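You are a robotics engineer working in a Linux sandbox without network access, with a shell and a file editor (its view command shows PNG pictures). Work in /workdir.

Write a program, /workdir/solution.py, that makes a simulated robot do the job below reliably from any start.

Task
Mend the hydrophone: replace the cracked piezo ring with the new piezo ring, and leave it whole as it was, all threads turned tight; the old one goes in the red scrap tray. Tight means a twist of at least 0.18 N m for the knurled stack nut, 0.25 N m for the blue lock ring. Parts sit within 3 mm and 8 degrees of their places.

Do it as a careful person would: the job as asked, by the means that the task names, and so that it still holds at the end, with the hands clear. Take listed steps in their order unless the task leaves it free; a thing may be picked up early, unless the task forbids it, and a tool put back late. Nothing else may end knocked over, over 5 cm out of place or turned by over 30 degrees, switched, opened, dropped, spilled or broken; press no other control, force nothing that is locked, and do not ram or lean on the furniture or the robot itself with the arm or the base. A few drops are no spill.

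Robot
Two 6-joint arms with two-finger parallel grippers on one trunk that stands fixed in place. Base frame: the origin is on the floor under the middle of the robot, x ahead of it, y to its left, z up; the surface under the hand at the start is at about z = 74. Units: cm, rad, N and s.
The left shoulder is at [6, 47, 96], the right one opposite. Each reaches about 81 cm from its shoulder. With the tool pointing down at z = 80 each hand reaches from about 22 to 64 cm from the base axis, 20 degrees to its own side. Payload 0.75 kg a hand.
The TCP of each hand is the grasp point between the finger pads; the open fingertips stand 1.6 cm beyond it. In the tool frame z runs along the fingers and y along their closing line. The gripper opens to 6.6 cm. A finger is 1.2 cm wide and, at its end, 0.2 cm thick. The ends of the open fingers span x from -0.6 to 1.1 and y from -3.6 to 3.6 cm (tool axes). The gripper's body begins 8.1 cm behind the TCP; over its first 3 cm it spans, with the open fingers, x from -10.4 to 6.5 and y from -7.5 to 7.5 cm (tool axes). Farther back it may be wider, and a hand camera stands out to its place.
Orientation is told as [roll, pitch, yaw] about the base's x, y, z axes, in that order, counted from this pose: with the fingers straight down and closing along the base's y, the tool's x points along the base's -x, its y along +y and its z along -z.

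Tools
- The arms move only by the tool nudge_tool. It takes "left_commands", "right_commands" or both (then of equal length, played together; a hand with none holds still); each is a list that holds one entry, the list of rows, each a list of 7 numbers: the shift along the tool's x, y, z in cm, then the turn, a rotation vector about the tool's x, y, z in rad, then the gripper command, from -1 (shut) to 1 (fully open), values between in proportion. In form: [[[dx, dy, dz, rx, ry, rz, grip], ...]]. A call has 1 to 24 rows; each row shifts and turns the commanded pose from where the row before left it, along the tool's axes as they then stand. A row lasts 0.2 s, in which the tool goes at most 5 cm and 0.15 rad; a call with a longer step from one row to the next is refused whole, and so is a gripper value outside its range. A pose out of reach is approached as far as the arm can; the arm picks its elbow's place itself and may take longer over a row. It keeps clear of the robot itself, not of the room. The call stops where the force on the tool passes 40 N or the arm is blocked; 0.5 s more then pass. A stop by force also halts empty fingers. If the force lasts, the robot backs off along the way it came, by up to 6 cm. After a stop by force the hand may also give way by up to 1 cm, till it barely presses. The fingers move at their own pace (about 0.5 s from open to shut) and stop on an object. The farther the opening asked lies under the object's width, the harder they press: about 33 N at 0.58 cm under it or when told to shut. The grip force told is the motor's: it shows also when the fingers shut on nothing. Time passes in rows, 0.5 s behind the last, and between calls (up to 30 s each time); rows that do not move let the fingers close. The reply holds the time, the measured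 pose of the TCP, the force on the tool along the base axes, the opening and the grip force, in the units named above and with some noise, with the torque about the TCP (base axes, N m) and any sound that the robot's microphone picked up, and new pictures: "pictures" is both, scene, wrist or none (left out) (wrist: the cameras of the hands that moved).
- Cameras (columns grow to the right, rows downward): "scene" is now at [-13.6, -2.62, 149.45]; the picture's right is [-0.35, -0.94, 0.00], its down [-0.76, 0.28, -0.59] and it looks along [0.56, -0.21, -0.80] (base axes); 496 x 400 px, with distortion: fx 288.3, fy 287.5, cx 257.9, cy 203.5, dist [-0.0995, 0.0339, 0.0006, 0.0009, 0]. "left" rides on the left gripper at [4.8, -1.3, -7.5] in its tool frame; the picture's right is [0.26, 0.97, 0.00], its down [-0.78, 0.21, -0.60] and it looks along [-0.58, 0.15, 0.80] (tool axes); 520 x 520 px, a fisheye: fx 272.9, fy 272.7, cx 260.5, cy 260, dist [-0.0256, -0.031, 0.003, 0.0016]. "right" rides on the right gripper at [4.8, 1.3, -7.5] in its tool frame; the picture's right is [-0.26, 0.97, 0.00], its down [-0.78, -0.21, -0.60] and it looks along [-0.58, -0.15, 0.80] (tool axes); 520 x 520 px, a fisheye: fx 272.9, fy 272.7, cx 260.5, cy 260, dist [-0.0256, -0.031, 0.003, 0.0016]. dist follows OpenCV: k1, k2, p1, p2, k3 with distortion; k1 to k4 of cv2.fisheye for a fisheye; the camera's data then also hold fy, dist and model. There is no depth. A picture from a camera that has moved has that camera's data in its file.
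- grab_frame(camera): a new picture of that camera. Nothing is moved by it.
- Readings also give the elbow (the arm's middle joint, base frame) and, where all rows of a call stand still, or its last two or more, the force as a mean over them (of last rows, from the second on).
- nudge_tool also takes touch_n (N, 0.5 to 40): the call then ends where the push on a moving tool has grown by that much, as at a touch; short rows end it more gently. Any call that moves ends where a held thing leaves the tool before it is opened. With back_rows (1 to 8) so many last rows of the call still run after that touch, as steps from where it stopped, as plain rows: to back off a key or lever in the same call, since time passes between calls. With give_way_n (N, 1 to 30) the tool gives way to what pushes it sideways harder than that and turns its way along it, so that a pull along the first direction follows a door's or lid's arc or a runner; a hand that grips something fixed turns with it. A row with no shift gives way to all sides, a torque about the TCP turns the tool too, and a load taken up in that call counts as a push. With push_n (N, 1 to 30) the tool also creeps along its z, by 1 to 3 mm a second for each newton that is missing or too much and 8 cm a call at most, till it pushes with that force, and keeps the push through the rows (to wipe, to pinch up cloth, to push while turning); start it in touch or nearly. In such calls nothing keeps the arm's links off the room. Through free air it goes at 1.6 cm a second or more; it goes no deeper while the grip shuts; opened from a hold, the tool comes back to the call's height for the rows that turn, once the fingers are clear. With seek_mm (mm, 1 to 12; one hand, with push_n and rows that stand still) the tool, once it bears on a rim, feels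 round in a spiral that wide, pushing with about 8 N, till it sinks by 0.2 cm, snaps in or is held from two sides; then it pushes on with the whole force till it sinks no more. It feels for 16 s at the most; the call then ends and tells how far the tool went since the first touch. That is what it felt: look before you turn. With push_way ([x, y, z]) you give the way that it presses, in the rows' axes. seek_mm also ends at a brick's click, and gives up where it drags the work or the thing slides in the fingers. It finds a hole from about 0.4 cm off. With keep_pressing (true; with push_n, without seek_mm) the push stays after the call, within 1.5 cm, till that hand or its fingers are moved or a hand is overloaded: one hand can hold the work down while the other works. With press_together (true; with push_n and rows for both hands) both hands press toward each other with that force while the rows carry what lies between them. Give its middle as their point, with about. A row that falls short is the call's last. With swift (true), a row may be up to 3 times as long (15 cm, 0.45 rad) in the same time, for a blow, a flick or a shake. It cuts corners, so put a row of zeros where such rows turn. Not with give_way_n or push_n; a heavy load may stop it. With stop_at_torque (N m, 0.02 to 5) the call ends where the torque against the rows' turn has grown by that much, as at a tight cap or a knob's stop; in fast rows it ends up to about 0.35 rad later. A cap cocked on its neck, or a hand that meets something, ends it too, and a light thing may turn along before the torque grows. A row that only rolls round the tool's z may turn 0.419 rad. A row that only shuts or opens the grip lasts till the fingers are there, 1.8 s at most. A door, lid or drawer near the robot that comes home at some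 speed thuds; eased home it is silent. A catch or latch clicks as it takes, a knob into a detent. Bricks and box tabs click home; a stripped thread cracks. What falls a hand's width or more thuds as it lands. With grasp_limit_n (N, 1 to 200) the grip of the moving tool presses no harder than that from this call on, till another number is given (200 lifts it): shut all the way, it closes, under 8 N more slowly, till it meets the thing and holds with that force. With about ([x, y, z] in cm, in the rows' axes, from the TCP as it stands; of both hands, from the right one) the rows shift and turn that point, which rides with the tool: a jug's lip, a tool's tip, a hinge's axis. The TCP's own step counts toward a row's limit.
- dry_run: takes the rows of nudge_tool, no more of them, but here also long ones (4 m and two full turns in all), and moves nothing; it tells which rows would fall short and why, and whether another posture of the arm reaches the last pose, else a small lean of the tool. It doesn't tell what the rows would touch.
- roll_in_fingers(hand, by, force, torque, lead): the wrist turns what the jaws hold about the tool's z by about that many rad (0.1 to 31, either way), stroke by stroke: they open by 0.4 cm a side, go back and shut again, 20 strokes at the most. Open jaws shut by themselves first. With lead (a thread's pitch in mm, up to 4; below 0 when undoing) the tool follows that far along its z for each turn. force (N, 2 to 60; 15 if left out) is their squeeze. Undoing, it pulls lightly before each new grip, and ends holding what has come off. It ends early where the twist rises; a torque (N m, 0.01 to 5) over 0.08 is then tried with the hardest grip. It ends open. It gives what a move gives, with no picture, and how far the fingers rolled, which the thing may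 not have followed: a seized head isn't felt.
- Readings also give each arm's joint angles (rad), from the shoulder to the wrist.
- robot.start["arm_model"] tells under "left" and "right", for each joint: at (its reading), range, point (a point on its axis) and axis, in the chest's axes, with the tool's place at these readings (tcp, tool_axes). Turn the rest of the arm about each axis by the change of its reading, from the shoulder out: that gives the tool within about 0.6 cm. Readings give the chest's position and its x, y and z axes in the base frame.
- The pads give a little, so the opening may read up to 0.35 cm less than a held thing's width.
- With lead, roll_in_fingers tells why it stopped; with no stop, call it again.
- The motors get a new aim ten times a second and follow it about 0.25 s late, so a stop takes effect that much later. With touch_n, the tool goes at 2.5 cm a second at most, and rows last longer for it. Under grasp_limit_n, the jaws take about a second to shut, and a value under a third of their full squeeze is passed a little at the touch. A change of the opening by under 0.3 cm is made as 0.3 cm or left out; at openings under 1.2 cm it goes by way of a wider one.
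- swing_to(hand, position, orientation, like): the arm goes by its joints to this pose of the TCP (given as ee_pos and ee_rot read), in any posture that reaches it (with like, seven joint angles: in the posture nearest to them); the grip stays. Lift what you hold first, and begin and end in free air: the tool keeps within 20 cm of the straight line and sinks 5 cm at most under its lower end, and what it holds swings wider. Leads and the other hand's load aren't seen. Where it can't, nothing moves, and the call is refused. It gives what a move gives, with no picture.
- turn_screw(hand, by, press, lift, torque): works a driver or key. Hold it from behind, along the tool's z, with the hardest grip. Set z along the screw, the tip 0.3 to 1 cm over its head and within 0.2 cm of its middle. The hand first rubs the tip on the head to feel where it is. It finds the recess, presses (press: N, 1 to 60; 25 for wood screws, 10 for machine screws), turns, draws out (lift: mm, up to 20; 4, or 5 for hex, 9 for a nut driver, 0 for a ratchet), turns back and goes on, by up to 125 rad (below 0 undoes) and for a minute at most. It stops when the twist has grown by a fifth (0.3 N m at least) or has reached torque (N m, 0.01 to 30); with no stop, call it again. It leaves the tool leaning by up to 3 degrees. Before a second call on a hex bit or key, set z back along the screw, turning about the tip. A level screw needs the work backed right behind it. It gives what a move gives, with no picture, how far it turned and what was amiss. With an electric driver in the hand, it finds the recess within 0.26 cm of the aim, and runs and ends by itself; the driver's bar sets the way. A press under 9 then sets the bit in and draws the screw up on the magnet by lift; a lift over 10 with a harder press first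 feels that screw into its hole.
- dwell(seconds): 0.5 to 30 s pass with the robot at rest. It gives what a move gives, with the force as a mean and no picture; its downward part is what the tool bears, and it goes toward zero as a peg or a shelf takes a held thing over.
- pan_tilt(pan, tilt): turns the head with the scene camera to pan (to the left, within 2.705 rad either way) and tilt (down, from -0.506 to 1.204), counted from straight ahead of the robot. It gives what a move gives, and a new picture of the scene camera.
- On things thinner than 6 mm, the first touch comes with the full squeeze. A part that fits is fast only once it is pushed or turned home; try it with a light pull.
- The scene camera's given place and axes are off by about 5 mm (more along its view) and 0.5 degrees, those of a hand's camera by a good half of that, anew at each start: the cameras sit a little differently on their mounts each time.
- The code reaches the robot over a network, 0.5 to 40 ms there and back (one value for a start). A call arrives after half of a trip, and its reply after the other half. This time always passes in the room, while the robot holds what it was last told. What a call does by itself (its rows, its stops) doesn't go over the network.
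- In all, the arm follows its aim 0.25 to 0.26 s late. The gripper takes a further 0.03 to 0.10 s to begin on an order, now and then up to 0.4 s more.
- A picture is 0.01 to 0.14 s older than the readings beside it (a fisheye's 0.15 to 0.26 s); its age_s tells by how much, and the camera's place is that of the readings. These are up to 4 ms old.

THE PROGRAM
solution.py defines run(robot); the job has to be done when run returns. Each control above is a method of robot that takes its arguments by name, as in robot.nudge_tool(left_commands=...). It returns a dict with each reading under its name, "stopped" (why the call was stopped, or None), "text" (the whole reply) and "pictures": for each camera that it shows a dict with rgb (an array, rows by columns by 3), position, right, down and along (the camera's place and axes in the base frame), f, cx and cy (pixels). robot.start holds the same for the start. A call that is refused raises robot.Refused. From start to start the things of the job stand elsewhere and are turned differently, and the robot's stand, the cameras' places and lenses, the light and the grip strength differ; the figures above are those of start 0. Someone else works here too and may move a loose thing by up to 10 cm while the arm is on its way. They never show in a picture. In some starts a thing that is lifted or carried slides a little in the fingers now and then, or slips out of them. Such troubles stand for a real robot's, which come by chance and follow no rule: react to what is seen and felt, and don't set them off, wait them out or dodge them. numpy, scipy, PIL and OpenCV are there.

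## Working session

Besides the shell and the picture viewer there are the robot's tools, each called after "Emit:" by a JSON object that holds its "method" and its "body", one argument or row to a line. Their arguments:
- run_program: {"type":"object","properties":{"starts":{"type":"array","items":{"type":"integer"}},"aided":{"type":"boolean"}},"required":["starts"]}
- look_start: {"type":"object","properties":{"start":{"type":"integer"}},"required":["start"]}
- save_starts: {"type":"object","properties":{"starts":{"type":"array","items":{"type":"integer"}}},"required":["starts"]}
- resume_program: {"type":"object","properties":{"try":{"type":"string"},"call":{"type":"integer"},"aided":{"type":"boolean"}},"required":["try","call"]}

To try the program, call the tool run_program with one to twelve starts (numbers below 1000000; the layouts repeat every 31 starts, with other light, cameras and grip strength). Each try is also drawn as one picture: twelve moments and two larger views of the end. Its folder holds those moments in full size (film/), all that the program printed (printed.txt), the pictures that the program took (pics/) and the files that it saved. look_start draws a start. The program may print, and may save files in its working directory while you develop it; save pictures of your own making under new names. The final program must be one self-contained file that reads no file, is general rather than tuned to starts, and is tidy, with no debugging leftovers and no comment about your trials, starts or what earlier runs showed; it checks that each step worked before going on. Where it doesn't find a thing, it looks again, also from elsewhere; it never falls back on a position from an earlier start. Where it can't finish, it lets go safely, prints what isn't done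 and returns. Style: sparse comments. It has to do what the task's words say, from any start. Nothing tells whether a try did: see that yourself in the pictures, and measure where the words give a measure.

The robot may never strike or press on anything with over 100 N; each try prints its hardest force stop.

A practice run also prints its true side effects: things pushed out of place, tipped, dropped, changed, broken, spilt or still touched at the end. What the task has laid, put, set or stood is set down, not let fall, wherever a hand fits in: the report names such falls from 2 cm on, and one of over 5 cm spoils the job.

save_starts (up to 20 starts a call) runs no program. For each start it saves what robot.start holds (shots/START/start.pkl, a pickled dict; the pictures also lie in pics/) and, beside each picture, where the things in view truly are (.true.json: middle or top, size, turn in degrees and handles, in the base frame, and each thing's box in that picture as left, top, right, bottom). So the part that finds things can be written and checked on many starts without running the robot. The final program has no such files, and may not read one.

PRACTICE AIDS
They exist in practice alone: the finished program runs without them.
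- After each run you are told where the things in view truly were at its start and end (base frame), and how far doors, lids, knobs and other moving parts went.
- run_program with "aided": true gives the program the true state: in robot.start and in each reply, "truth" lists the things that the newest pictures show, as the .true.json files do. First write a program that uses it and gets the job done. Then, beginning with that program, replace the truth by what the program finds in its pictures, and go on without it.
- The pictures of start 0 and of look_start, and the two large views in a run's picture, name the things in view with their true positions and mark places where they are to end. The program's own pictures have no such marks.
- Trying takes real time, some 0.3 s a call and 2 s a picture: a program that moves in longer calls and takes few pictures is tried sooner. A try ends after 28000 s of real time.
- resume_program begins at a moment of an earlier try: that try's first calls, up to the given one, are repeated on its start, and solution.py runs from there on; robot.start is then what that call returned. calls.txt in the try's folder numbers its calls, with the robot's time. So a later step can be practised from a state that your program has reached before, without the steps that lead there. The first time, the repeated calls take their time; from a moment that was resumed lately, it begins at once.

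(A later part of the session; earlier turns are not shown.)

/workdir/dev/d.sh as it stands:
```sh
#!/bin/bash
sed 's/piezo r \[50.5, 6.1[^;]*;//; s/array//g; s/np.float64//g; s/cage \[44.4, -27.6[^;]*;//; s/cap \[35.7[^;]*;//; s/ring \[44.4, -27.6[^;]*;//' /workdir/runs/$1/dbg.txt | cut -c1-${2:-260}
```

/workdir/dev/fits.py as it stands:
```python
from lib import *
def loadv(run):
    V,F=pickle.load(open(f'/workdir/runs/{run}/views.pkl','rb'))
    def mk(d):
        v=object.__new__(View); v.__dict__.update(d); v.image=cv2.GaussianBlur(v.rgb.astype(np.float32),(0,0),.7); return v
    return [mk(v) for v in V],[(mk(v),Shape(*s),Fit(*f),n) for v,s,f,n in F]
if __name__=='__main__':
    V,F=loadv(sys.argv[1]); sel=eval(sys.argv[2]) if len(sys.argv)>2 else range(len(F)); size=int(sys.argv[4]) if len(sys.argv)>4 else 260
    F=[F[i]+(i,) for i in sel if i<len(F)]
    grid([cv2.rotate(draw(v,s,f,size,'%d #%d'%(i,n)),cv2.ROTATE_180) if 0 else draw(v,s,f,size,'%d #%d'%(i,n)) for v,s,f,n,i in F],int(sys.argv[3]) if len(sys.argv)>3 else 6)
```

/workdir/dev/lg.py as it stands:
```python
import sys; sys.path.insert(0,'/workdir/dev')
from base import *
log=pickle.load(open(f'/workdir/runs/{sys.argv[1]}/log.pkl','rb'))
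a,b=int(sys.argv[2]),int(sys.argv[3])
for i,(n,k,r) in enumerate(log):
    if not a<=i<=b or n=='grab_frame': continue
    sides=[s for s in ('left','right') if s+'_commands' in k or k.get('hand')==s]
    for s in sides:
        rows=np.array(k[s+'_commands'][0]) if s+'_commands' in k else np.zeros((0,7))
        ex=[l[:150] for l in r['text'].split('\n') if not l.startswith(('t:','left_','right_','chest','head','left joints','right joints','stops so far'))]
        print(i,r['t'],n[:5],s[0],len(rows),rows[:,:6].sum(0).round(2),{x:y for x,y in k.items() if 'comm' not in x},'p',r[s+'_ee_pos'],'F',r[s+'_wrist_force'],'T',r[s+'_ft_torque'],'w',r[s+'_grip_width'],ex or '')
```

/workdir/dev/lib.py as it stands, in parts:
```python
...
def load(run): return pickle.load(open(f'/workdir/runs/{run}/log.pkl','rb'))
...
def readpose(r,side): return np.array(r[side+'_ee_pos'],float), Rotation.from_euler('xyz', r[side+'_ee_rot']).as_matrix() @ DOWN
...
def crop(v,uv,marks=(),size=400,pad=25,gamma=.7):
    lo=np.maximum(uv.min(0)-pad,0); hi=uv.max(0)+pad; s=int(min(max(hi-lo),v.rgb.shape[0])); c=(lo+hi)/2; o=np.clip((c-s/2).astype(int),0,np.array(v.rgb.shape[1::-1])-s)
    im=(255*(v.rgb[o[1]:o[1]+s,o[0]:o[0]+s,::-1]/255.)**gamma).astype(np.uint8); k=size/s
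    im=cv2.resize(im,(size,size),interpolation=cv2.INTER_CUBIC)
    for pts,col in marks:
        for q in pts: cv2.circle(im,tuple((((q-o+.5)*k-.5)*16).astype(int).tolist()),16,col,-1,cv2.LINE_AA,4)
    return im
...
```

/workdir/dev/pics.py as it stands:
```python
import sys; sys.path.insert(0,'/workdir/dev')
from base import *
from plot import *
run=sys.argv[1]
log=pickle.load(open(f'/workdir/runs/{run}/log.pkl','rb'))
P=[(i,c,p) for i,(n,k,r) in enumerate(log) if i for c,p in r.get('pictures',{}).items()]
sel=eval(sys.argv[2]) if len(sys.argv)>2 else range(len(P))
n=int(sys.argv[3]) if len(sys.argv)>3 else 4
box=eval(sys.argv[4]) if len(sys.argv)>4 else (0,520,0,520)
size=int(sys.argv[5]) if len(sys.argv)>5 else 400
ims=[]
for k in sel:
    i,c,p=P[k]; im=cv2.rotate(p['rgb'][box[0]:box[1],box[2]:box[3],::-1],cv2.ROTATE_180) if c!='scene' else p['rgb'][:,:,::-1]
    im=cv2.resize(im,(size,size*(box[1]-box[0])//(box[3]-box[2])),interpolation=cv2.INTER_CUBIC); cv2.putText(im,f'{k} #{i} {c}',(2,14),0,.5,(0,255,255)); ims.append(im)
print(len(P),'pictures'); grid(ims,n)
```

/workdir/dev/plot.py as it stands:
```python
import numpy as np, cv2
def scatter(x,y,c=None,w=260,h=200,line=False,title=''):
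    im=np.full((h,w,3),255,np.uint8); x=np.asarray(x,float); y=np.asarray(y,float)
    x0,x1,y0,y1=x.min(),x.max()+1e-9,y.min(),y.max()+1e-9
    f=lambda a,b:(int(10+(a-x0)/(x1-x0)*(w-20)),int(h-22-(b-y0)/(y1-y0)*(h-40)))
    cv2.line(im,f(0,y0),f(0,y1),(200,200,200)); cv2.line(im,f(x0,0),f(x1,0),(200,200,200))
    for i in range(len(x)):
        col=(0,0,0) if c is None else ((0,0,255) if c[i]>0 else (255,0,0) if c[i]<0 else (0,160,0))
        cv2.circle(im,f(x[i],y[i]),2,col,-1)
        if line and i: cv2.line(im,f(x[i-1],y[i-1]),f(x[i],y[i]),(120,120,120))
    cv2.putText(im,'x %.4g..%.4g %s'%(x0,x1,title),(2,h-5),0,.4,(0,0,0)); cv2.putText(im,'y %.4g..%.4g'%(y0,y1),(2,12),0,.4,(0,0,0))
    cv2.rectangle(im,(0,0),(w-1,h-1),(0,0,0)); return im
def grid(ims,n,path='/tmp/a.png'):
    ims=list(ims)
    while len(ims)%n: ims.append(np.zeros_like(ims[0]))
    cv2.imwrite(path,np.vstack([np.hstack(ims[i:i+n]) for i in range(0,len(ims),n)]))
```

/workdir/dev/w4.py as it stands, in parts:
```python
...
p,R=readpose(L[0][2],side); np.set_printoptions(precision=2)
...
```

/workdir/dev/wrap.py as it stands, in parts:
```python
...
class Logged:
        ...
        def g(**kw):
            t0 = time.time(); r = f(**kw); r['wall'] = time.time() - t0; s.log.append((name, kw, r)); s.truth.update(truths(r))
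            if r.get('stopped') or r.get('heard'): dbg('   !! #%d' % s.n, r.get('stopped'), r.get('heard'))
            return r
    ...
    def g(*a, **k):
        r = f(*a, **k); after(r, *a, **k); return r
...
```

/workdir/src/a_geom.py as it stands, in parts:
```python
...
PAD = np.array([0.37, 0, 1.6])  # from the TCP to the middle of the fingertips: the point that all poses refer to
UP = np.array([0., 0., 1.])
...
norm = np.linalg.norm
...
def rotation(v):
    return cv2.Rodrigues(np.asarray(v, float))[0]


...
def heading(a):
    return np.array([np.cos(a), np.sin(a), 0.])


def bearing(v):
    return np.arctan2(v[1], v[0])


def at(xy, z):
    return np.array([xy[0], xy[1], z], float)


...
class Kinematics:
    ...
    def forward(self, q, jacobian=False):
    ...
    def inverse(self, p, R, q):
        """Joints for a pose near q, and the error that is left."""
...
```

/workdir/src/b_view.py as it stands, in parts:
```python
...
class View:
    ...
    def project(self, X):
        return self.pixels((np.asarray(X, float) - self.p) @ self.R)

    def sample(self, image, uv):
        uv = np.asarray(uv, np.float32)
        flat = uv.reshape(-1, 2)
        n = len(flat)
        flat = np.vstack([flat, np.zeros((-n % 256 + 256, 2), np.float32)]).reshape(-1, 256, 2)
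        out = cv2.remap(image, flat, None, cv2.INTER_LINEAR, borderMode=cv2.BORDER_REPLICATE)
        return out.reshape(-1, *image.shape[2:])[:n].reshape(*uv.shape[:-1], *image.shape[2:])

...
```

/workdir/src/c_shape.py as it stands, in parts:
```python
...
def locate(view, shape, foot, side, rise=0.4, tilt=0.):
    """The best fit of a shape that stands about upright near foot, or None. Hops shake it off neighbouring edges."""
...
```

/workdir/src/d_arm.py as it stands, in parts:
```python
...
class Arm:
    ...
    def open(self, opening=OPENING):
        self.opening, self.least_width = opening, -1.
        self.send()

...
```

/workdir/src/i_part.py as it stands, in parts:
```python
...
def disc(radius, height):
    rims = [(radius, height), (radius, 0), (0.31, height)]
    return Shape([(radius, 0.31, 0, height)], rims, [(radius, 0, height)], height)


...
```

```bash
cd /workdir; dev/d.sh 032_start1 200; python dev/pics.py 032_start1 "range(2,8)" 3 "(60,460,60,460)" 480
```

```text
resumed /workdir/runs/031_start1/ck_113.pkl hold
     fit #115 h7.8 [44.57 -8.65 79.02] tilt [-1.5  1.3] s 0.66
   grip #140 r [44.41 -8.58 85.52] yaw 158 F [3.1, 2.8, 0.2] T [0.07, 0.02, 0.11] w 4.2
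== off0 done #145 t=292 real 612 calls 391 body [43.6, -8.4, 79.5] y69 t0
     fit #147 h7.0 [44.47 -8.68 79.02] tilt [ 0.1 -0.2] s 0.71
   grip #151 r [44.48 -8.63 83.87] yaw 158 F [-4.1, -4.1, 1.8] T [0.18, -0.09, -0.05] w 3.58
   !! #152 None pop
== off1 done #156 t=312 real 665 calls 443 body [43.6, -8.4, 79.5] y69 t0
== around done #167 t=328 real 706 calls 485 body [43.6, -8.4, 79.5] y69 t0
     fit #169 h0.9 [44.33 -8.67 84.08] tilt [-0.3  0.3] s 0.75
   grip #178 r [44.21 -8.76 84.54] yaw -95 F [-3.1, -4.1, -0.3] T [0.02, -0.1, -0.01] w 2.48
   grip #185 r [44.26 -8.88 84.39] yaw -96 F [-1.9, -2.5, -0.5] T [0.08, -0.19, -0.01] w 2.48
   grip #191 r [44.23 -8.75 84.74] yaw -96 F [-2.9, -2.9, 0.1] T [-0.04, -0.04, -0.02] w 2.45
   grip #196 r [44.33 -8.54 84.76] yaw -96 F [6.9, 7.1, 2.0] T [-0.09, 0.24, -0.04] w 2.4
   grip #202 r [44.29 -8.84 84.74] yaw -96 F [0.5, 1.0, -0.6] T [0.12, -0.01, 0.04] w 2.4
   grip #208 r [44.29 -8.71 84.88] yaw -96 F [5.1, 4.1, 0.7] T [-0.08, 0.04, 0.02] w 2.4
   grip #214 r [44.19 -8.77 84.62] yaw -95 F [-0.1, -0.2, -0.6] T [0.08, -0.19, -0.04] w 2.45
   grip #220 r [44.27 -8.87 84.7 ] yaw -96 F [-3.9, -5.3, -1.2] T [0.02, -0.29, 0.0] w 2.45
   grip #226 r [44.32 -8.54 84.92] yaw -95 F [3.5, 3.1, -0.1] T [0.02, -0.06, -0.05] w 2.48
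Traceback (most recent call last):
  File "solution.py", line 1455, in steps
    f(job); checkpoint(job, name)
    ~^^^^^
  File "solution.py", line 1469, in <lambda>
    T += [('off%d' % i, lambda j: j.take_off(j.stack[-1])) for i in range(2, 7)] + [('bare', around)]
                                  ~~~~~~~~~~^^^^^^^^^^^^^
  File "solution.py", line 1364, in take_off
    raise Trouble(f'the {part.name} does not come off')
<run_path>.Trouble: the stack nut does not come off

real 1004 s
9 pictures
```

View /tmp/a.png

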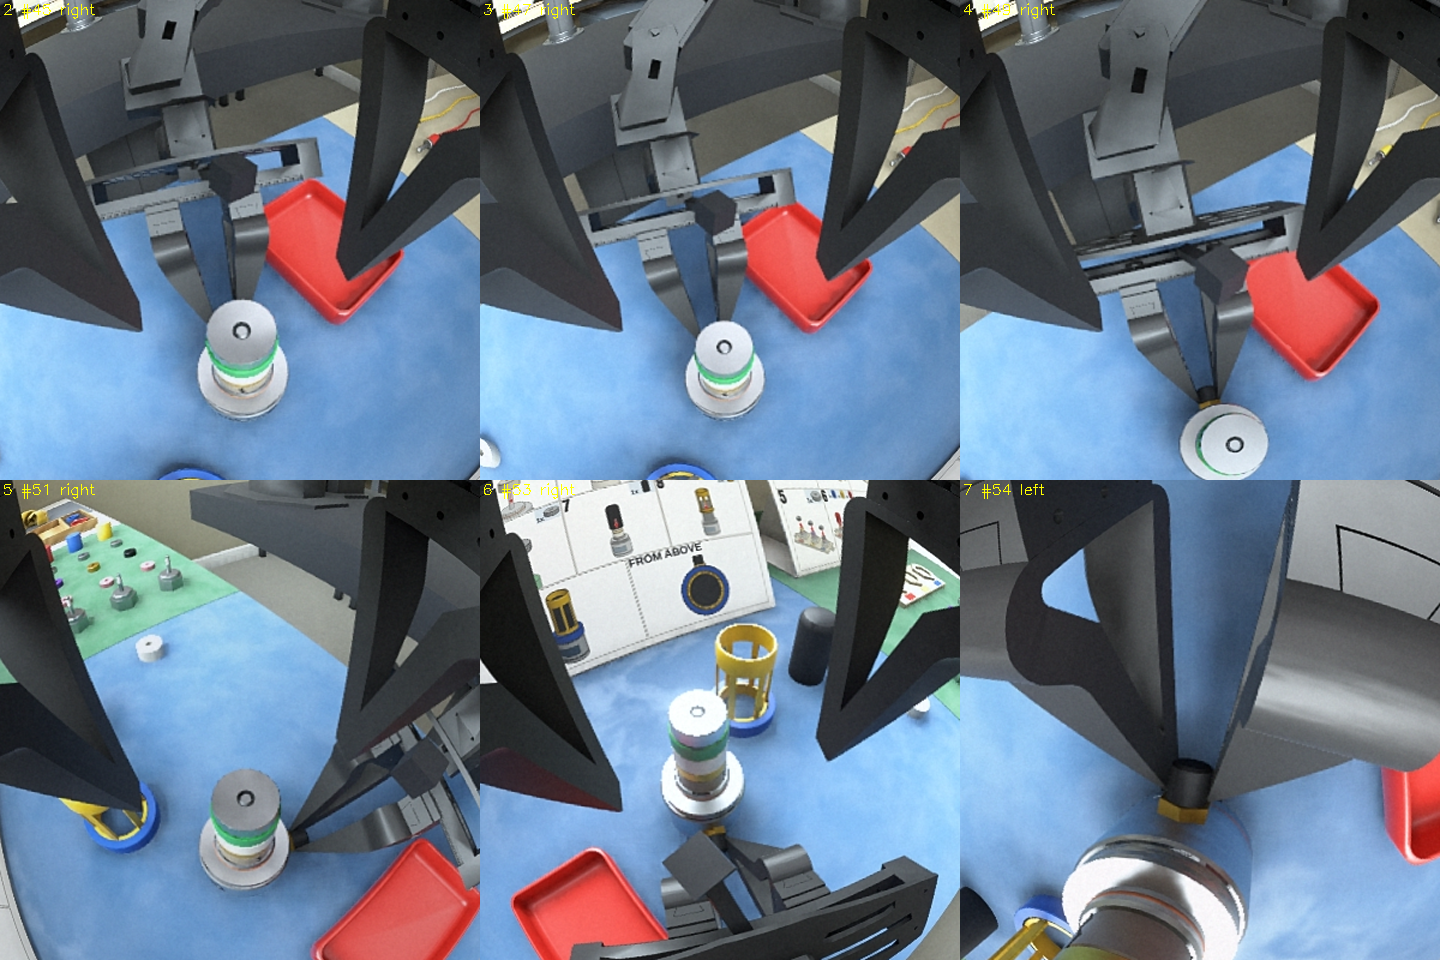

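```bash
cd /workdir; cat > /tmp/z.py <<'E'
import sys; sys.path.insert(0,'/workdir/dev')
from fits import *
V,F=loadv('032_start1')
ims=[]
for v in V[2:8]:
    foot=np.array([44.35,-8.67,74.])
    P=np.array([foot+z*UP+r*heading(a) for z,r in((4.8,2.6),(11,1.4)) for a in np.arange(12)*np.pi/6])
    uv=np.clip(v.project(P),0,519)
    ims.append(cv2.rotate(crop(v,uv,[],480,4,1.),cv2.ROTATE_180)); print(v.n,v.p-foot)
grid(ims,3)
E
python /tmp/z.py; grep -l cracked shots/*/pics/*.true.json shots/*/*.true.json 2>/dev/null | head; cat runs/032_start1/printed.txt | tail -5
```

```text
158 [ 3.417 -2.454 22.246]
160 [ 3.575 -2.585 25.003]
162 [-0.762 -0.909 23.771]
164 [ 2.999  3.73  22.255]
166 [-7.658  4.51  22.219]
167 [-6.238  2.917 10.852]
                                  ~~~~~~~~~~^^^^^^^^^^^^^
  File "solution.py", line 1364, in take_off
    raise Trouble(f'the {part.name} does not come off')
<run_path>.Trouble: the stack nut does not come off
```

View /tmp/a.png

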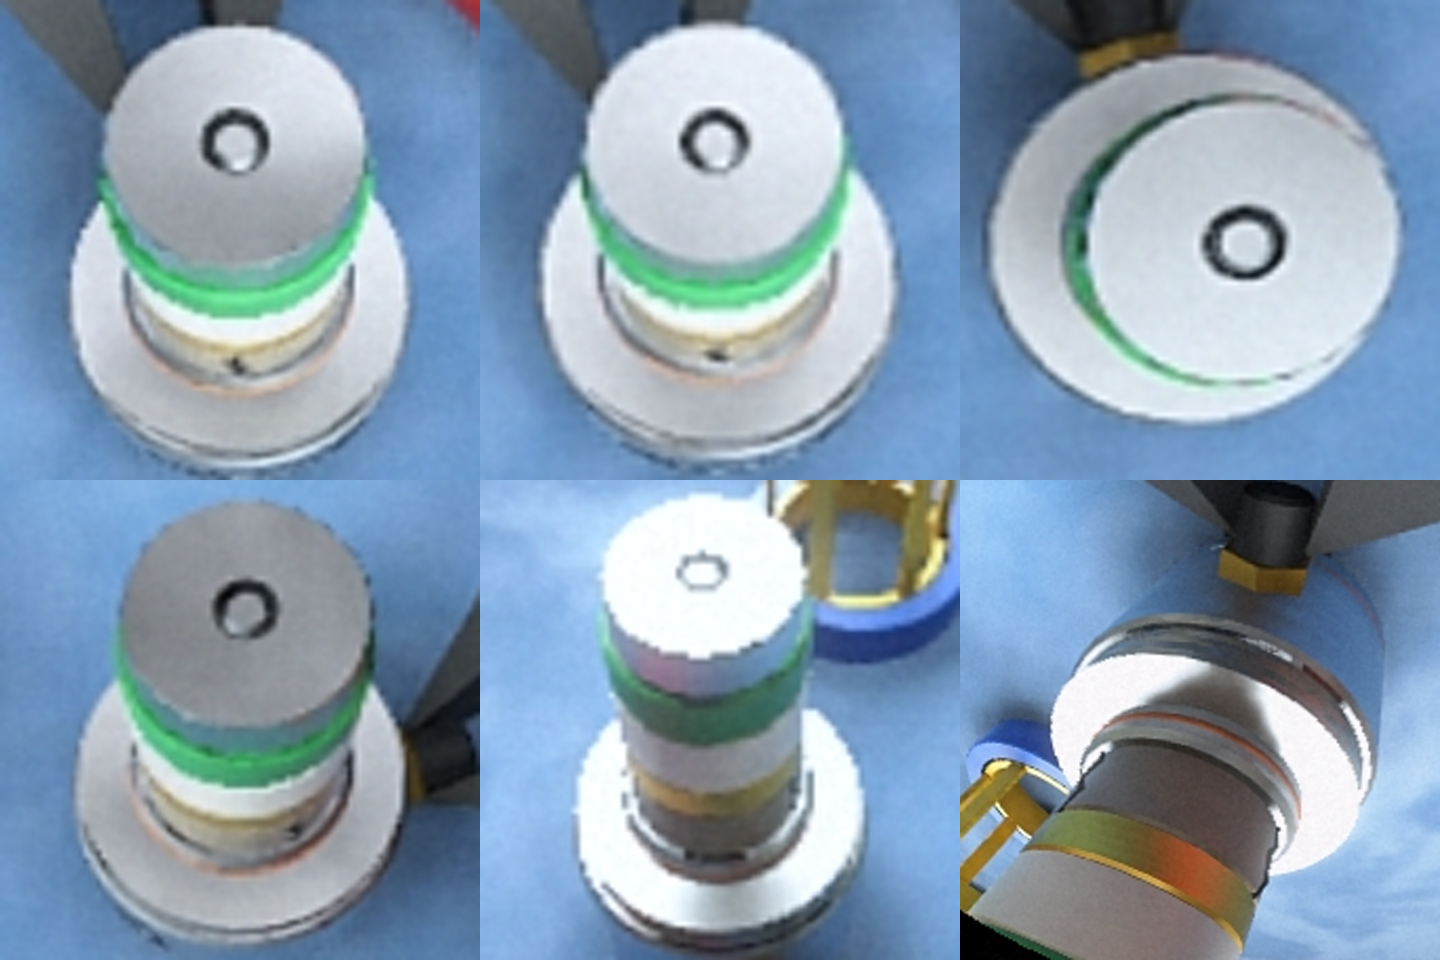

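```bash
cd /workdir; cat > /tmp/z.py <<'E'
import sys; sys.path.insert(0,'/workdir/dev')
from fits import *
V,F=loadv('032_start1')
ims=[]; nut=disc(1.27,.9)
for v in V[2:7]:
    f=locate(v,nut,np.array([44.35,-8.67,84.1]),1.); top=f.foot+.9*f.axis
    # radial edge strength on planes
    out=[]
    for z in (4.8,5.5):
        rs=np.arange(1.45,2.9,.02); a=bearing(v.p-top)+np.linspace(-1.5,1.5,60)
        X=at(top,74+z)+rs[:,None,None]*np.array([heading(x) for x in a])
        I=v.sample(v.image,v.project(X)); g=norm(I[2:]-I[:-2],axis=-1).mean(1)
        pk=[i for i in range(1,len(g)-1) if g[i]>g[i-1] and g[i]>g[i+1] and g[i]>3]
        out.append([(round(rs[i+1],2),int(g[i])) for i in pk])
    print(v.n,top,np.degrees(f.axis[:2]),'%.2f'%f.score,[[(float(a),b) for a,b in o] for o in out])
    marks=[]
    for z,r,c in((4.8,2.4,(0,0,255)),(4.2,2.6,(0,255,255)),(5.5,1.6,(255,0,0)),(10.9,.19,(0,0,255))):
        marks.append((v.project(np.array([at(top,74+z)+r*heading(a) for a in np.arange(40)*np.pi/20])),c))
    ims.append(cv2.rotate(crop(v,np.vstack([m[0] for m in marks]),marks,480,14,1.),cv2.ROTATE_180))
v=V[7]; import pickle
top=np.array([43.6,-8.4,0]); 
grid(ims,3)
E
python /tmp/z.py; tail -30 runs/032_start1/calls.txt | head -12; python dev/lg.py 032_start1 108 118 | cut -c1-250
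```

```text
158 [44.322 -8.659 84.948] [-0.319  0.538] 0.75 [[(1.63, 18), (2.47, 23), (2.59, 15), (2.73, 13)], [(1.63, 23), (2.51, 18), (2.65, 12), (2.79, 11)]]
160 [44.309 -8.624 84.855] [ 0.276 -0.055] 0.75 [[(1.65, 18), (2.47, 25), (2.61, 13), (2.77, 11)], [(1.49, 15), (1.67, 19), (2.51, 20), (2.67, 10), (2.81, 10)]]
162 [44.376 -8.674 84.791] [0.072 0.09 ] 0.71 [[(1.63, 33), (2.43, 43), (2.77, 4)], [(1.61, 34), (2.37, 43), (2.69, 4)]]
164 [44.305 -8.702 84.965] [0.559 0.077] 0.69 [[(1.67, 20), (2.45, 29), (2.69, 12)], [(1.55, 18), (1.69, 20), (2.53, 21), (2.65, 10), (2.75, 10)]]
166 [44.288 -8.723 85.095] [-0.517  0.014] 0.78 [[(1.57, 43), (2.41, 41), (2.65, 11), (2.73, 11)], [(1.51, 19), (1.79, 24), (2.61, 31)]]
201 403.7 s nudge_tool
202 404.6 s nudge_tool
203 408.9 s nudge_tool
204 413.6 s nudge_tool
205 415.0 s nudge_tool
206 416.3 s nudge_tool
207 417.6 s nudge_tool
208 418.5 s nudge_tool
209 422.6 s nudge_tool
210 427.2 s nudge_tool
211 428.6 s nudge_tool
212 429.9 s nudge_tool
108 449.9 nudge r 18 [ 1.1   2.36  0.47  0.02 -0.01 -4.96] {'swift': True} p [43.85, -8.8, 86.16] F [-0.9, -0.4, 0.2] T [-0.05, -0.07, -0.06] w 2.45 
109 453.7 nudge r 15 [ 1.02 -2.07 -0.01 -0.02 -0.02  4.96] {'swift': True} p [44.15, -8.91, 85.55] F [9.8, 7.7, -2.2] T [-0.09, 0.03, 0.1] w 3.75 
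110 455.0 nudge r 4 [-0.21  0.33  0.24  0.   -0.   -0.  ] {} p [44.2, -8.91, 85.63] F [6.8, 6.3, -1.7] T [-0.06, 0.02, -0.04] w 3.75 
111 456.3 nudge r 4 [-0.03  0.07 -0.47 -0.    0.    0.  ] {} p [44.15, -8.9, 86.14] F [0.4, 0.1, -2.2] T [0.01, -0.07, 0.09] w 3.75 
112 457.6 nudge r 4 [-0.12  0.   -0.14  0.   -0.   -0.  ] {} p [44.25, -8.93, 86.32] F [8.1, 7.9, -0.5] T [0.03, 0.11, -0.02] w 3.75 
113 458.5 nudge r 1 [-0. -0. -0.  0.  0.  0.] {'grasp_limit_n': 200} p [44.26, -8.94, 86.33] F [3.5, 3.1, -0.1] T [0.02, -0.06, -0.05] w 2.48 
114 462.7 nudge r 18 [ 1.29  2.3   0.29  0.02 -0.01 -4.96] {'swift': True} p [44.12, -8.69, 86.34] F [6.7, 7.5, 1.9] T [-0.11, 0.05, -0.08] w 2.48 
115 464.2 nudge r 5 [ 0.22 -0.23 -1.69  0.01  0.01 -0.  ] {} p [44.09, -8.74, 87.07] F [1.5, 2.1, -3.7] T [0.05, -0.07, 0.0] w 2.48 
116 465.3 nudge r 3 [-0.34  0.24  2.46 -0.01 -0.02 -0.  ] {} p [44.17, -8.71, 86.32] F [1.0, 0.7, 3.9] T [-0.07, 0.07, -0.04] w 2.48 
117 466.7 nudge r 1 [ 0. -0. -0.  0.  0.  0.] {} p [44.13, -8.75, 86.32] F [-1.7, -2.3, -0.5] T [0.04, -0.08, -0.01] w 4.17 
```

View /tmp/a.png

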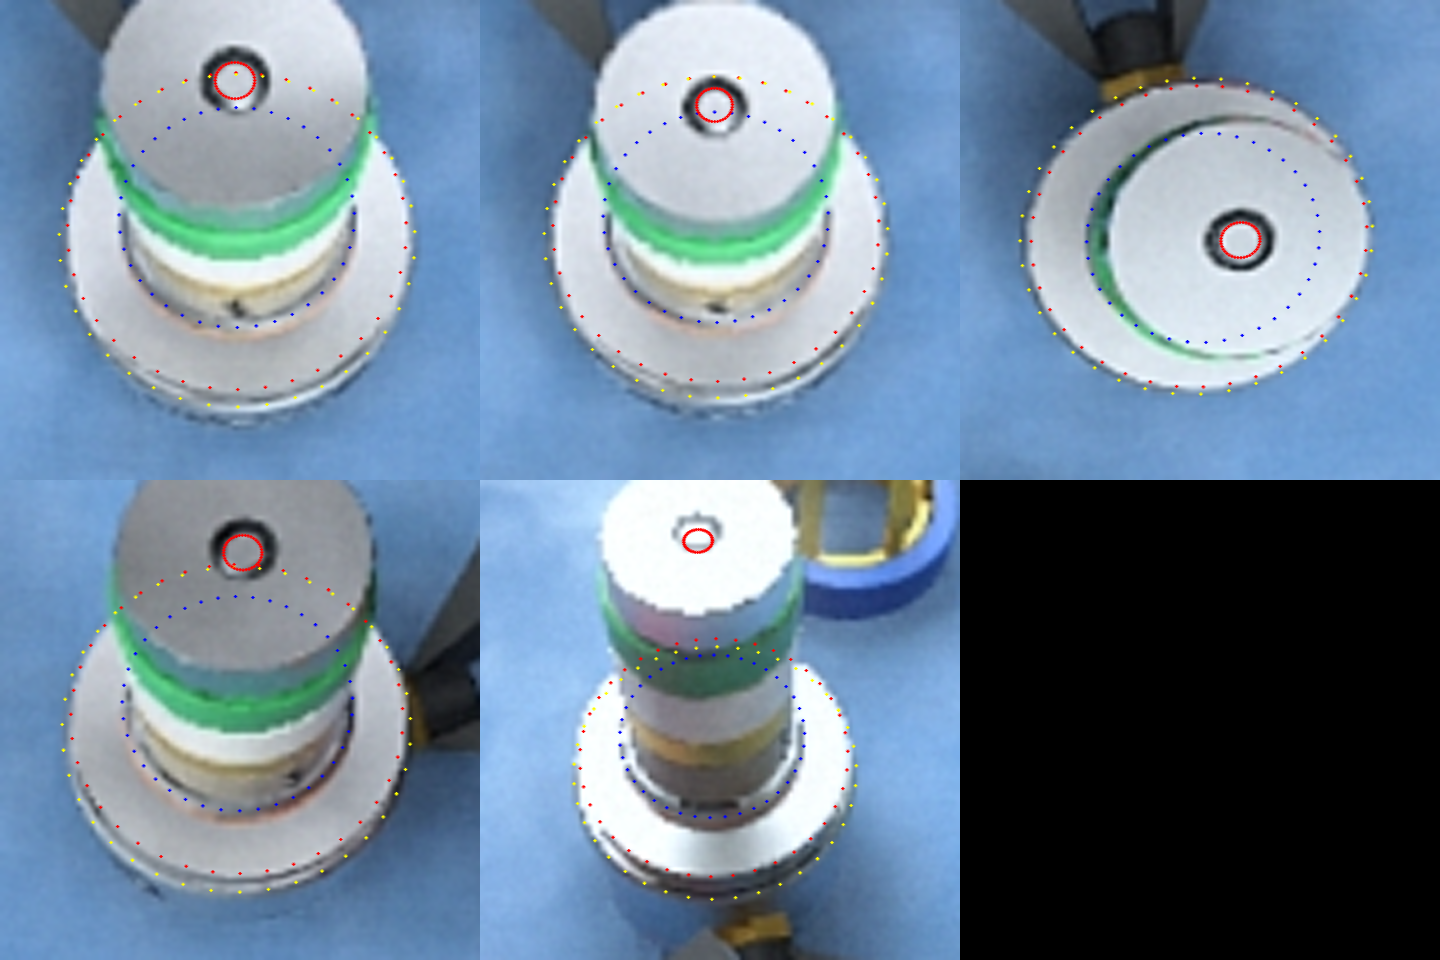

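```bash
cd /workdir; cat > /tmp/s.py <<'E'
import pickle,glob,re
seen={}
for f in sorted(glob.glob('/workdir/runs/*/log.pkl')):
    try: L=pickle.load(open(f,'rb'))
    except Exception as e: continue
    for i,(n,k,r) in enumerate(L):
        if i==0: continue
        opts=tuple(sorted(x for x in k if x in('stop_at_torque','touch_n','push_n','seek_mm','give_way_n','keep_pressing')))
        if r.get('stopped') or opts:
            ex=[l for l in r['text'].split('\n') if not l.startswith(('t:','left_','right_','chest','head','left joints','right joints','stops so far'))]
            key=(n,opts,re.sub(r'[-\d.]+','',str(r.get('stopped'))))
            if key not in seen: seen[key]=1; print(f.split('/')[-2],i,n,opts,r.get('stopped'),ex,'\n')
E
python /tmp/s.py | cut -c1-700
```

```text
007_start1 2 nudge_tool ('push_n',) None [] 

009_start1 10 nudge_tool () stopped in row 5 (right hand): the force on the tool passed its limit at 40 N (the readings are from after the stop); the commanded pose is now the measured one ['stopped in row 5 (right hand): the force on the tool passed its limit at 40 N (the readings are from after the stop); the commanded pose is now the measured one'] 

015_start1 10 roll_in_fingers () the arm has no room for the strokes ['fingers rolled: -0.052', 'strokes: 3', 'stopped: the arm has no room for the strokes'] 

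021_start1 28 nudge_tool () stopped in row 1 (right hand): the held thing left the tool; the commanded pose is now the measured one ['stopped in row 1 (right hand): the held thing left the tool; the commanded pose is now the measured one'] 

029_start1 35 nudge_tool () stopped in row 7 (right hand): the force on the tool passed its limit at 40 N (the readings are from after the stop) (hand on the other arm); the commanded pose is now the measured one ['stopped in row 7 (right hand): the force on the tool passed its limit at 40 N (the readings are from after the stop) (hand on the other arm); the commanded pose is now the measured one'] 

029_start1 36 nudge_tool () stopped in row 6 (left hand): the force on the tool passed its limit at 40 N (the readings are from after the stop) (hand on the other arm); the commanded pose is now the measured one ['stopped in row 6 (left hand): the force on the tool passed its limit at 40 N (the readings are from after the stop) (hand on the other arm); the commanded pose is now the measured one'] 
```

```bash
cd /workdir; cat dev/w4.py; cat > /tmp/k.py <<'E'
import sys; sys.path.insert(0,'/workdir/dev')
from lib import *
L=load('031_start1')+load('032_start1')[1:]
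s0=L[0][2]; out={}
for side in ('right','left'):
    K=Kinematics(s0,side); p,R=readpose(s0,side); D=[];T=[]
    for n,k,r in L[1:]:
        if side+'_commands' not in k: continue
        for row in k[side+'_commands'][0]:
            p=p+R@np.array(row[:3]); R=R@rotation(row[3:6])
        pm,Rm=readpose(r,side); q0=np.array(r[side+'_joint angles'])[K.used]
        q=K.inverse(pm+Rm@PAD,Rm,q0)[0]; qc=K.inverse(p+R@PAD,R,q)[0]
        P,_,J=K.forward(q,True); F=np.array(r[side+'_wrist_force']); M=np.array(r[side+'_ft_torque'])+np.cross(pm-P,F)/100
        tau=J[:3].T@F/100+J[3:].T@M
        D.append(qc-q); T.append(tau)
    D=np.array(D);T=np.array(T)
    for j in range(6):
        a=np.polyfit(T[:,j],D[:,j],1); print(side,j+1,'K %.0f'%(-1/a[0]),'d0 %.1f'%(a[1]*1e3),'res %.1f mrad'%(1e3*np.std(D[:,j]-np.polyval(a,T[:,j]))),'tau range',np.percentile(T[:,j],[5,50,95]))
E
python /tmp/k.py
```

```text
from lib import *
run=sys.argv[1]; L=load(run); side=sys.argv[2]; a,b=map(int,sys.argv[3:5])
p,R=readpose(L[0][2],side); np.set_printoptions(precision=2)
for i,(n,k,r) in enumerate(L[1:],1):
    if side+'_commands' not in k: continue
    p0=p; rows=k[side+'_commands'][0]
    for row in rows: p=p+R@np.array(row[:3]); R=R@rotation(row[3:6])
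    P,Q=readpose(r,side)
    if a<=i<=b: print(i,len(rows),'sw' if k.get('swift') else '  ','move',(p-p0).round(1),'at',P.round(1),'err',(P-p).round(2),(rotvec(Q@R.T)*1e3).round(0),'F',r[side+'_wrist_force'],[l[:110] for l in r['text'].split('\n') if not l.startswith(('t:','left_','right_','chest','head','left joints','right joints','stops so far'))] or '')
right 1 K 513 d0 19.4 res 87.6 mrad tau range [-0.512 -0.027  0.481]
right 2 K 69 d0 -87.5 res 133.7 mrad tau range [-1.884  0.064  1.617]
right 3 K 16 d0 539.7 res 730.3 mrad tau range [-3.102 -0.497  2.954]
right 4 K -13 d0 -67.5 res 248.1 mrad tau range [-0.231 -0.004  0.201]
right 5 K -11 d0 -456.7 res 616.0 mrad tau range [-2.389 -0.302  2.101]
right 6 K 0 d0 -885.4 res 1220.2 mrad tau range [-0.091  0.009  0.13 ]
left 1 K 589 d0 -0.5 res 3.6 mrad tau range [-1.267 -0.147  0.985]
left 2 K 658 d0 -5.4 res 9.6 mrad tau range [-0.838  0.247  1.669]
left 3 K 304 d0 8.4 res 11.5 mrad tau range [-2.107  0.587  2.7  ]
left 4 K 79 d0 -2.5 res 6.7 mrad tau range [-0.205  0.081  0.285]
left 5 K -17134 d0 -5.7 res 7.9 mrad tau range [-1.465  0.344  2.044]
left 6 K 17 d0 3.8 res 7.7 mrad tau range [-0.052  0.009  0.087]
```

```bash
cd /workdir; sed -i "s/L=load('031_start1')+/L=load('031_start1')[:114]+/" /tmp/k.py; cat >> /tmp/k.py <<'E'
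    if side=='right':
        grid([scatter(T[:,j],D[:,j]*1e3) for j in range(6)],3)
E
grep -n "def scatter" -A12 dev/plot.py | head -30; python /tmp/k.py
```

```text
2:def scatter(x,y,c=None,w=260,h=200,line=False,title=''):
3-    im=np.full((h,w,3),255,np.uint8); x=np.asarray(x,float); y=np.asarray(y,float)
4-    x0,x1,y0,y1=x.min(),x.max()+1e-9,y.min(),y.max()+1e-9
5-    f=lambda a,b:(int(10+(a-x0)/(x1-x0)*(w-20)),int(h-22-(b-y0)/(y1-y0)*(h-40)))
6-    cv2.line(im,f(0,y0),f(0,y1),(200,200,200)); cv2.line(im,f(x0,0),f(x1,0),(200,200,200))
7-    for i in range(len(x)):
8-        col=(0,0,0) if c is None else ((0,0,255) if c[i]>0 else (255,0,0) if c[i]<0 else (0,160,0))
9-        cv2.circle(im,f(x[i],y[i]),2,col,-1)
10-        if line and i: cv2.line(im,f(x[i-1],y[i-1]),f(x[i],y[i]),(120,120,120))
11-    cv2.putText(im,'x %.4g..%.4g %s'%(x0,x1,title),(2,h-5),0,.4,(0,0,0)); cv2.putText(im,'y %.4g..%.4g'%(y0,y1),(2,12),0,.4,(0,0,0))
12-    cv2.rectangle(im,(0,0),(w-1,h-1),(0,0,0)); return im
13-def grid(ims,n,path='/tmp/a.png'):
14-    ims=list(ims)
right 1 K 260 d0 -3.1 res 5.0 mrad tau range [-0.519  0.01   0.501]
right 2 K 352 d0 -11.9 res 11.5 mrad tau range [-1.885  0.002  1.677]
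right 3 K 466 d0 5.8 res 8.2 mrad tau range [-3.1   -0.963  2.7  ]
right 4 K 189 d0 6.3 res 4.9 mrad tau range [-0.223  0.004  0.219]
right 5 K 1488 d0 -4.9 res 6.8 mrad tau range [-2.457 -0.41   2.158]
right 6 K 16 d0 -3.0 res 4.3 mrad tau range [-0.091  0.014  0.121]
left 1 K 589 d0 -0.5 res 3.6 mrad tau range [-1.267 -0.147  0.985]
left 2 K 658 d0 -5.4 res 9.6 mrad tau range [-0.838  0.247  1.669]
left 3 K 304 d0 8.4 res 11.5 mrad tau range [-2.107  0.587  2.7  ]
left 4 K 79 d0 -2.5 res 6.7 mrad tau range [-0.205  0.081  0.285]
left 5 K -17134 d0 -5.7 res 7.9 mrad tau range [-1.465  0.344  2.044]
left 6 K 17 d0 3.8 res 7.7 mrad tau range [-0.052  0.009  0.087]
```

```bash
cd /workdir; python dev/lg.py 032_start1 20 43 | cut -c1-230; python - <<'E'
import pickle
L=pickle.load(open('/workdir/runs/032_start1/log.pkl','rb'))
for i in (38,39,40):
    r=L[i][2]; print(i,r['left_ee_pos'],r['left_wrist_force'],r['left_grip_width'],[(t['name'],t['centre'],t['tilt']) for t in r['truth'] if t['name'] in('hydrophone body','black hydrophone cap')], r.get('heard'))
print(L[39][2]['text']); print(L[39][2].keys())
E
```

```text
20 261.2 nudge r 11 [ 0.35 -0.11 -0.03  0.   -0.   -0.  ] {'swift': True, 'grasp_limit_n': 200} p [43.9, -8.76, 80.33] F [5.8, 6.5, -0.1] T [-0.16, -0.06, -0.08] w 5.58 
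21 265.1 nudge r 11 [ 0.33  0.   -0.04 -0.   -0.   -0.  ] {'swift': True, 'grasp_limit_n': 200} p [43.9, -8.73, 80.42] F [4.9, 5.8, -2.2] T [0.05, -0.1, -0.13] w 5.53 
22 269.1 nudge r 11 [ 0.24  0.04 -0.03 -0.   -0.   -0.  ] {'swift': True, 'grasp_limit_n': 200} p [43.89, -8.77, 80.45] F [6.8, 7.6, -1.0] T [-0.09, -0.01, -0.12] w 5.6 
23 273.1 nudge r 11 [ 0.24  0.05 -0.03  0.   -0.   -0.  ] {'swift': True, 'grasp_limit_n': 200} p [43.96, -8.77, 80.45] F [8.0, 8.0, -3.4] T [0.01, 0.03, -0.06] w 5.58 
24 277.3 nudge r 11 [ 0.35 -0.11 -0.    0.   -0.   -0.  ] {'swift': True, 'grasp_limit_n': 200} p [43.87, -8.77, 80.45] F [4.9, 5.5, -0.8] T [-0.09, -0.05, -0.1] w 5.53 
25 279.0 nudge r 1 [-0. -0. -0.  0.  0.  0.] {} p [43.78, -8.85, 80.45] F [-2.0, -2.2, 0.5] T [0.03, -0.01, -0.02] w 6.6 
26 280.8 nudge r 6 [ 0.08 -0.61 -6.77  0.01  0.    0.56] {} p [43.97, -8.56, 86.57] F [0.9, 1.5, -3.2] T [0.02, -0.07, 0.12] w 6.6 
27 282.2 nudge r 1 [ 0. -0.  0.  0.  0.  0.] {'grasp_limit_n': 200} p [44.06, -8.48, 86.92] F [3.1, 2.8, 0.2] T [0.07, 0.02, 0.11] w 4.2 
28 283.7 nudge r 5 [-0.04 -0.01 -1.42  0.   -0.   -0.01] {} p [44.0, -8.52, 87.93] F [-0.1, -0.9, -4.3] T [0.04, -0.06, -0.03] w 4.2 
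29 286.4 nudge r 11 [-0.04  0.08 -7.   -0.   -0.    0.  ] {} p [44.07, -8.32, 95.13] F [0.2, -0.8, -4.4] T [0.0, -0.06, 0.05] w 4.2 
30 289.6 nudge r 13 [ 9.06  0.86 13.51 -0.03  0.    1.27] {'swift': True} p [49.67, -15.9, 83.51] F [-0.2, 0.3, 2.0] T [-0.04, 0.08, 0.09] w 4.2 
31 290.9 nudge r 4 [-0.21  0.16  1.75  0.    0.   -0.02] {} p [49.7, -15.9, 81.99] F [1.3, -0.4, 6.4] T [-0.02, 0.09, -0.03] w 4.2 
32 292.2 nudge r 1 [-0.  0.  0.  0.  0.  0.] {} p [49.68, -15.88, 81.99] F [-2.0, -0.7, -0.9] T [0.01, -0.1, -0.04] w 5.8 
33 295.0 nudge r 10 [-8.93  2.08 -8.96  0.01 -0.02 -1.27] {'swift': True} p [43.71, -8.0, 90.24] F [-9.4, -8.7, -1.4] T [0.05, -0.05, -0.12] w 5.2 
34 295.7 nudge r 1 [ 0. -0.  0.  0.  0.  0.] {'pictures': 'wrist'} p [43.73, -7.98, 90.22] F [-7.6, -8.7, -0.4] T [0.04, -0.05, -0.12] w 5.2 
35 297.6 nudge r 5 [0.48 0.43 2.44 0.   0.   0.01] {} p [43.93, -8.59, 87.79] F [1.9, 2.5, 0.9] T [-0.07, 0.07, -0.02] w 5.2 
36 299.3 nudge r 6 [ 0.07 -0.05  2.59 -0.   -0.   -0.  ] {} p [43.88, -8.71, 85.22] F [-7.6, -8.0, 0.4] T [-0.02, -0.07, 0.01] w 5.2 
37 300.7 nudge r 4 [ 0.16 -0.12 -0.1   0.    0.   -0.  ] {} p [44.1, -8.5, 85.26] F [-1.9, -1.9, 0.0] T [-0.03, 0.07, -0.06] w 5.2 
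38 301.6 nudge r 1 [ 0. -0.  0.  0.  0.  0.] {'grasp_limit_n': 200} p [44.11, -8.53, 85.27] F [-4.1, -4.1, 1.8] T [0.18, -0.09, -0.05] w 3.58 
39 303.1 nudge r 5 [ 0.14 -0.13 -2.55  0.02  0.01 -0.01] {} p [44.0, -8.64, 86.25] F [0.3, 0.6, -4.2] T [0.07, -0.07, -0.07] w 3.58 ['heard: pop']
40 305.4 nudge r 9 [-0.01  0.07 -5.6   0.   -0.   -0.  ] {} p [44.07, -8.53, 91.93] F [1.8, 3.6, -2.8] T [-0.06, -0.01, -0.05] w 3.58 
41 309.0 nudge r 15 [14.63  2.19 12.05 -0.03  0.01  1.78] {'swift': True} p [49.99, -24.7, 82.11] F [0.7, 0.2, 1.8] T [-0.07, 0.08, 0.11] w 3.58 
42 310.5 nudge r 5 [-0.25  0.42  1.75  0.    0.   -0.02] {} p [49.85, -24.41, 80.51] F [-0.2, -0.7, 6.8] T [-0.05, 0.08, -0.07] w 3.58 
43 311.9 nudge r 1 [ 0.  0. -0.  0.  0.  0.] {} p [49.88, -24.45, 80.51] F [1.2, 0.4, -0.4] T [0.0, 0.1, 0.04] w 5.28 
38 [39.59, -7.52, 76.62] [-1.2, 0.8, 0.3] 1.15 [('hydrophone body', [43.6, -8.3, 79.5], 0), ('black hydrophone cap', [44.3, -8.6, 82.3], 0)] None
39 [39.56, -7.55, 76.62] [-0.9, 0.1, -0.2] 1.15 [('hydrophone body', [43.6, -8.4, 79.5], 0), ('black hydrophone cap', [44.2, -8.8, 83.3], 1)] pop
40 [39.56, -7.55, 76.61] [-0.2, -0.2, 0.0] 1.15 [('hydrophone body', [43.6, -8.4, 79.5], 0), ('black hydrophone cap', [44.3, -8.6, 89.0], 1)] None
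t: 303.1
left_ee_pos: [39.56, -7.55, 76.62]
left_ee_rot: [-0.019, 0.786, 2.742]
left_wrist_force: [-0.9, 0.1, -0.2]
left_ft_torque: [0.06, -0.02, 0.04]
left_grip_width: 1.15
left_gripper_force: 32.7
left_joint angles: [1.18, 0.998, 0.0, 1.157, -1.014, 0.648, -1.618]
left_elbow: [16.8, 20.72, 107.3]
right_ee_pos: [44.0, -8.64, 86.25]
right_ee_rot: [0.026, -0.002, 2.777]
right_wrist_force: [0.3, 0.6, -4.2]
right_ft_torque: [0.07, -0.07, -0.07]
right_grip_width: 3.58
right_gripper_force: 33.6
right_joint angles: [0.794, 0.777, 0.0, 1.028, -0.01, 1.36, -1.983]
right_elbow: [23.69, -29.01, 113.19]
right joints allow a turn about the tool's z of: [5.061, -1.047]
chest position: [-0.01, 0.01, 96.0]
chest axes: [[1.0, 0.0, 0.0], [0.0, 1.0, 0.0], [0.0, 0.0, 1.0]]
head pan, tilt: [0.0, 0.929]
heard: pop
dict_keys(['stopped', 'text', 't', 'left_ee_pos', 'left_ee_rot', 'left_wrist_force', 'left_ft_torque', 'left_grip_width', 'left_gripper_force', 'left_joint angles', 'left_elbow', 'right_ee_pos', 'right_ee_rot', 'right_wrist_force', 'right_ft_torque', 'right_grip_width', 'right_gripper_force', 'right_joint angles', 'right_elbow', "right joints allow a turn about the tool's z of", 'chest position', 'chest axes', 'head pan, tilt', 'heard', 'truth', 'pictures', 'wall'])
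```

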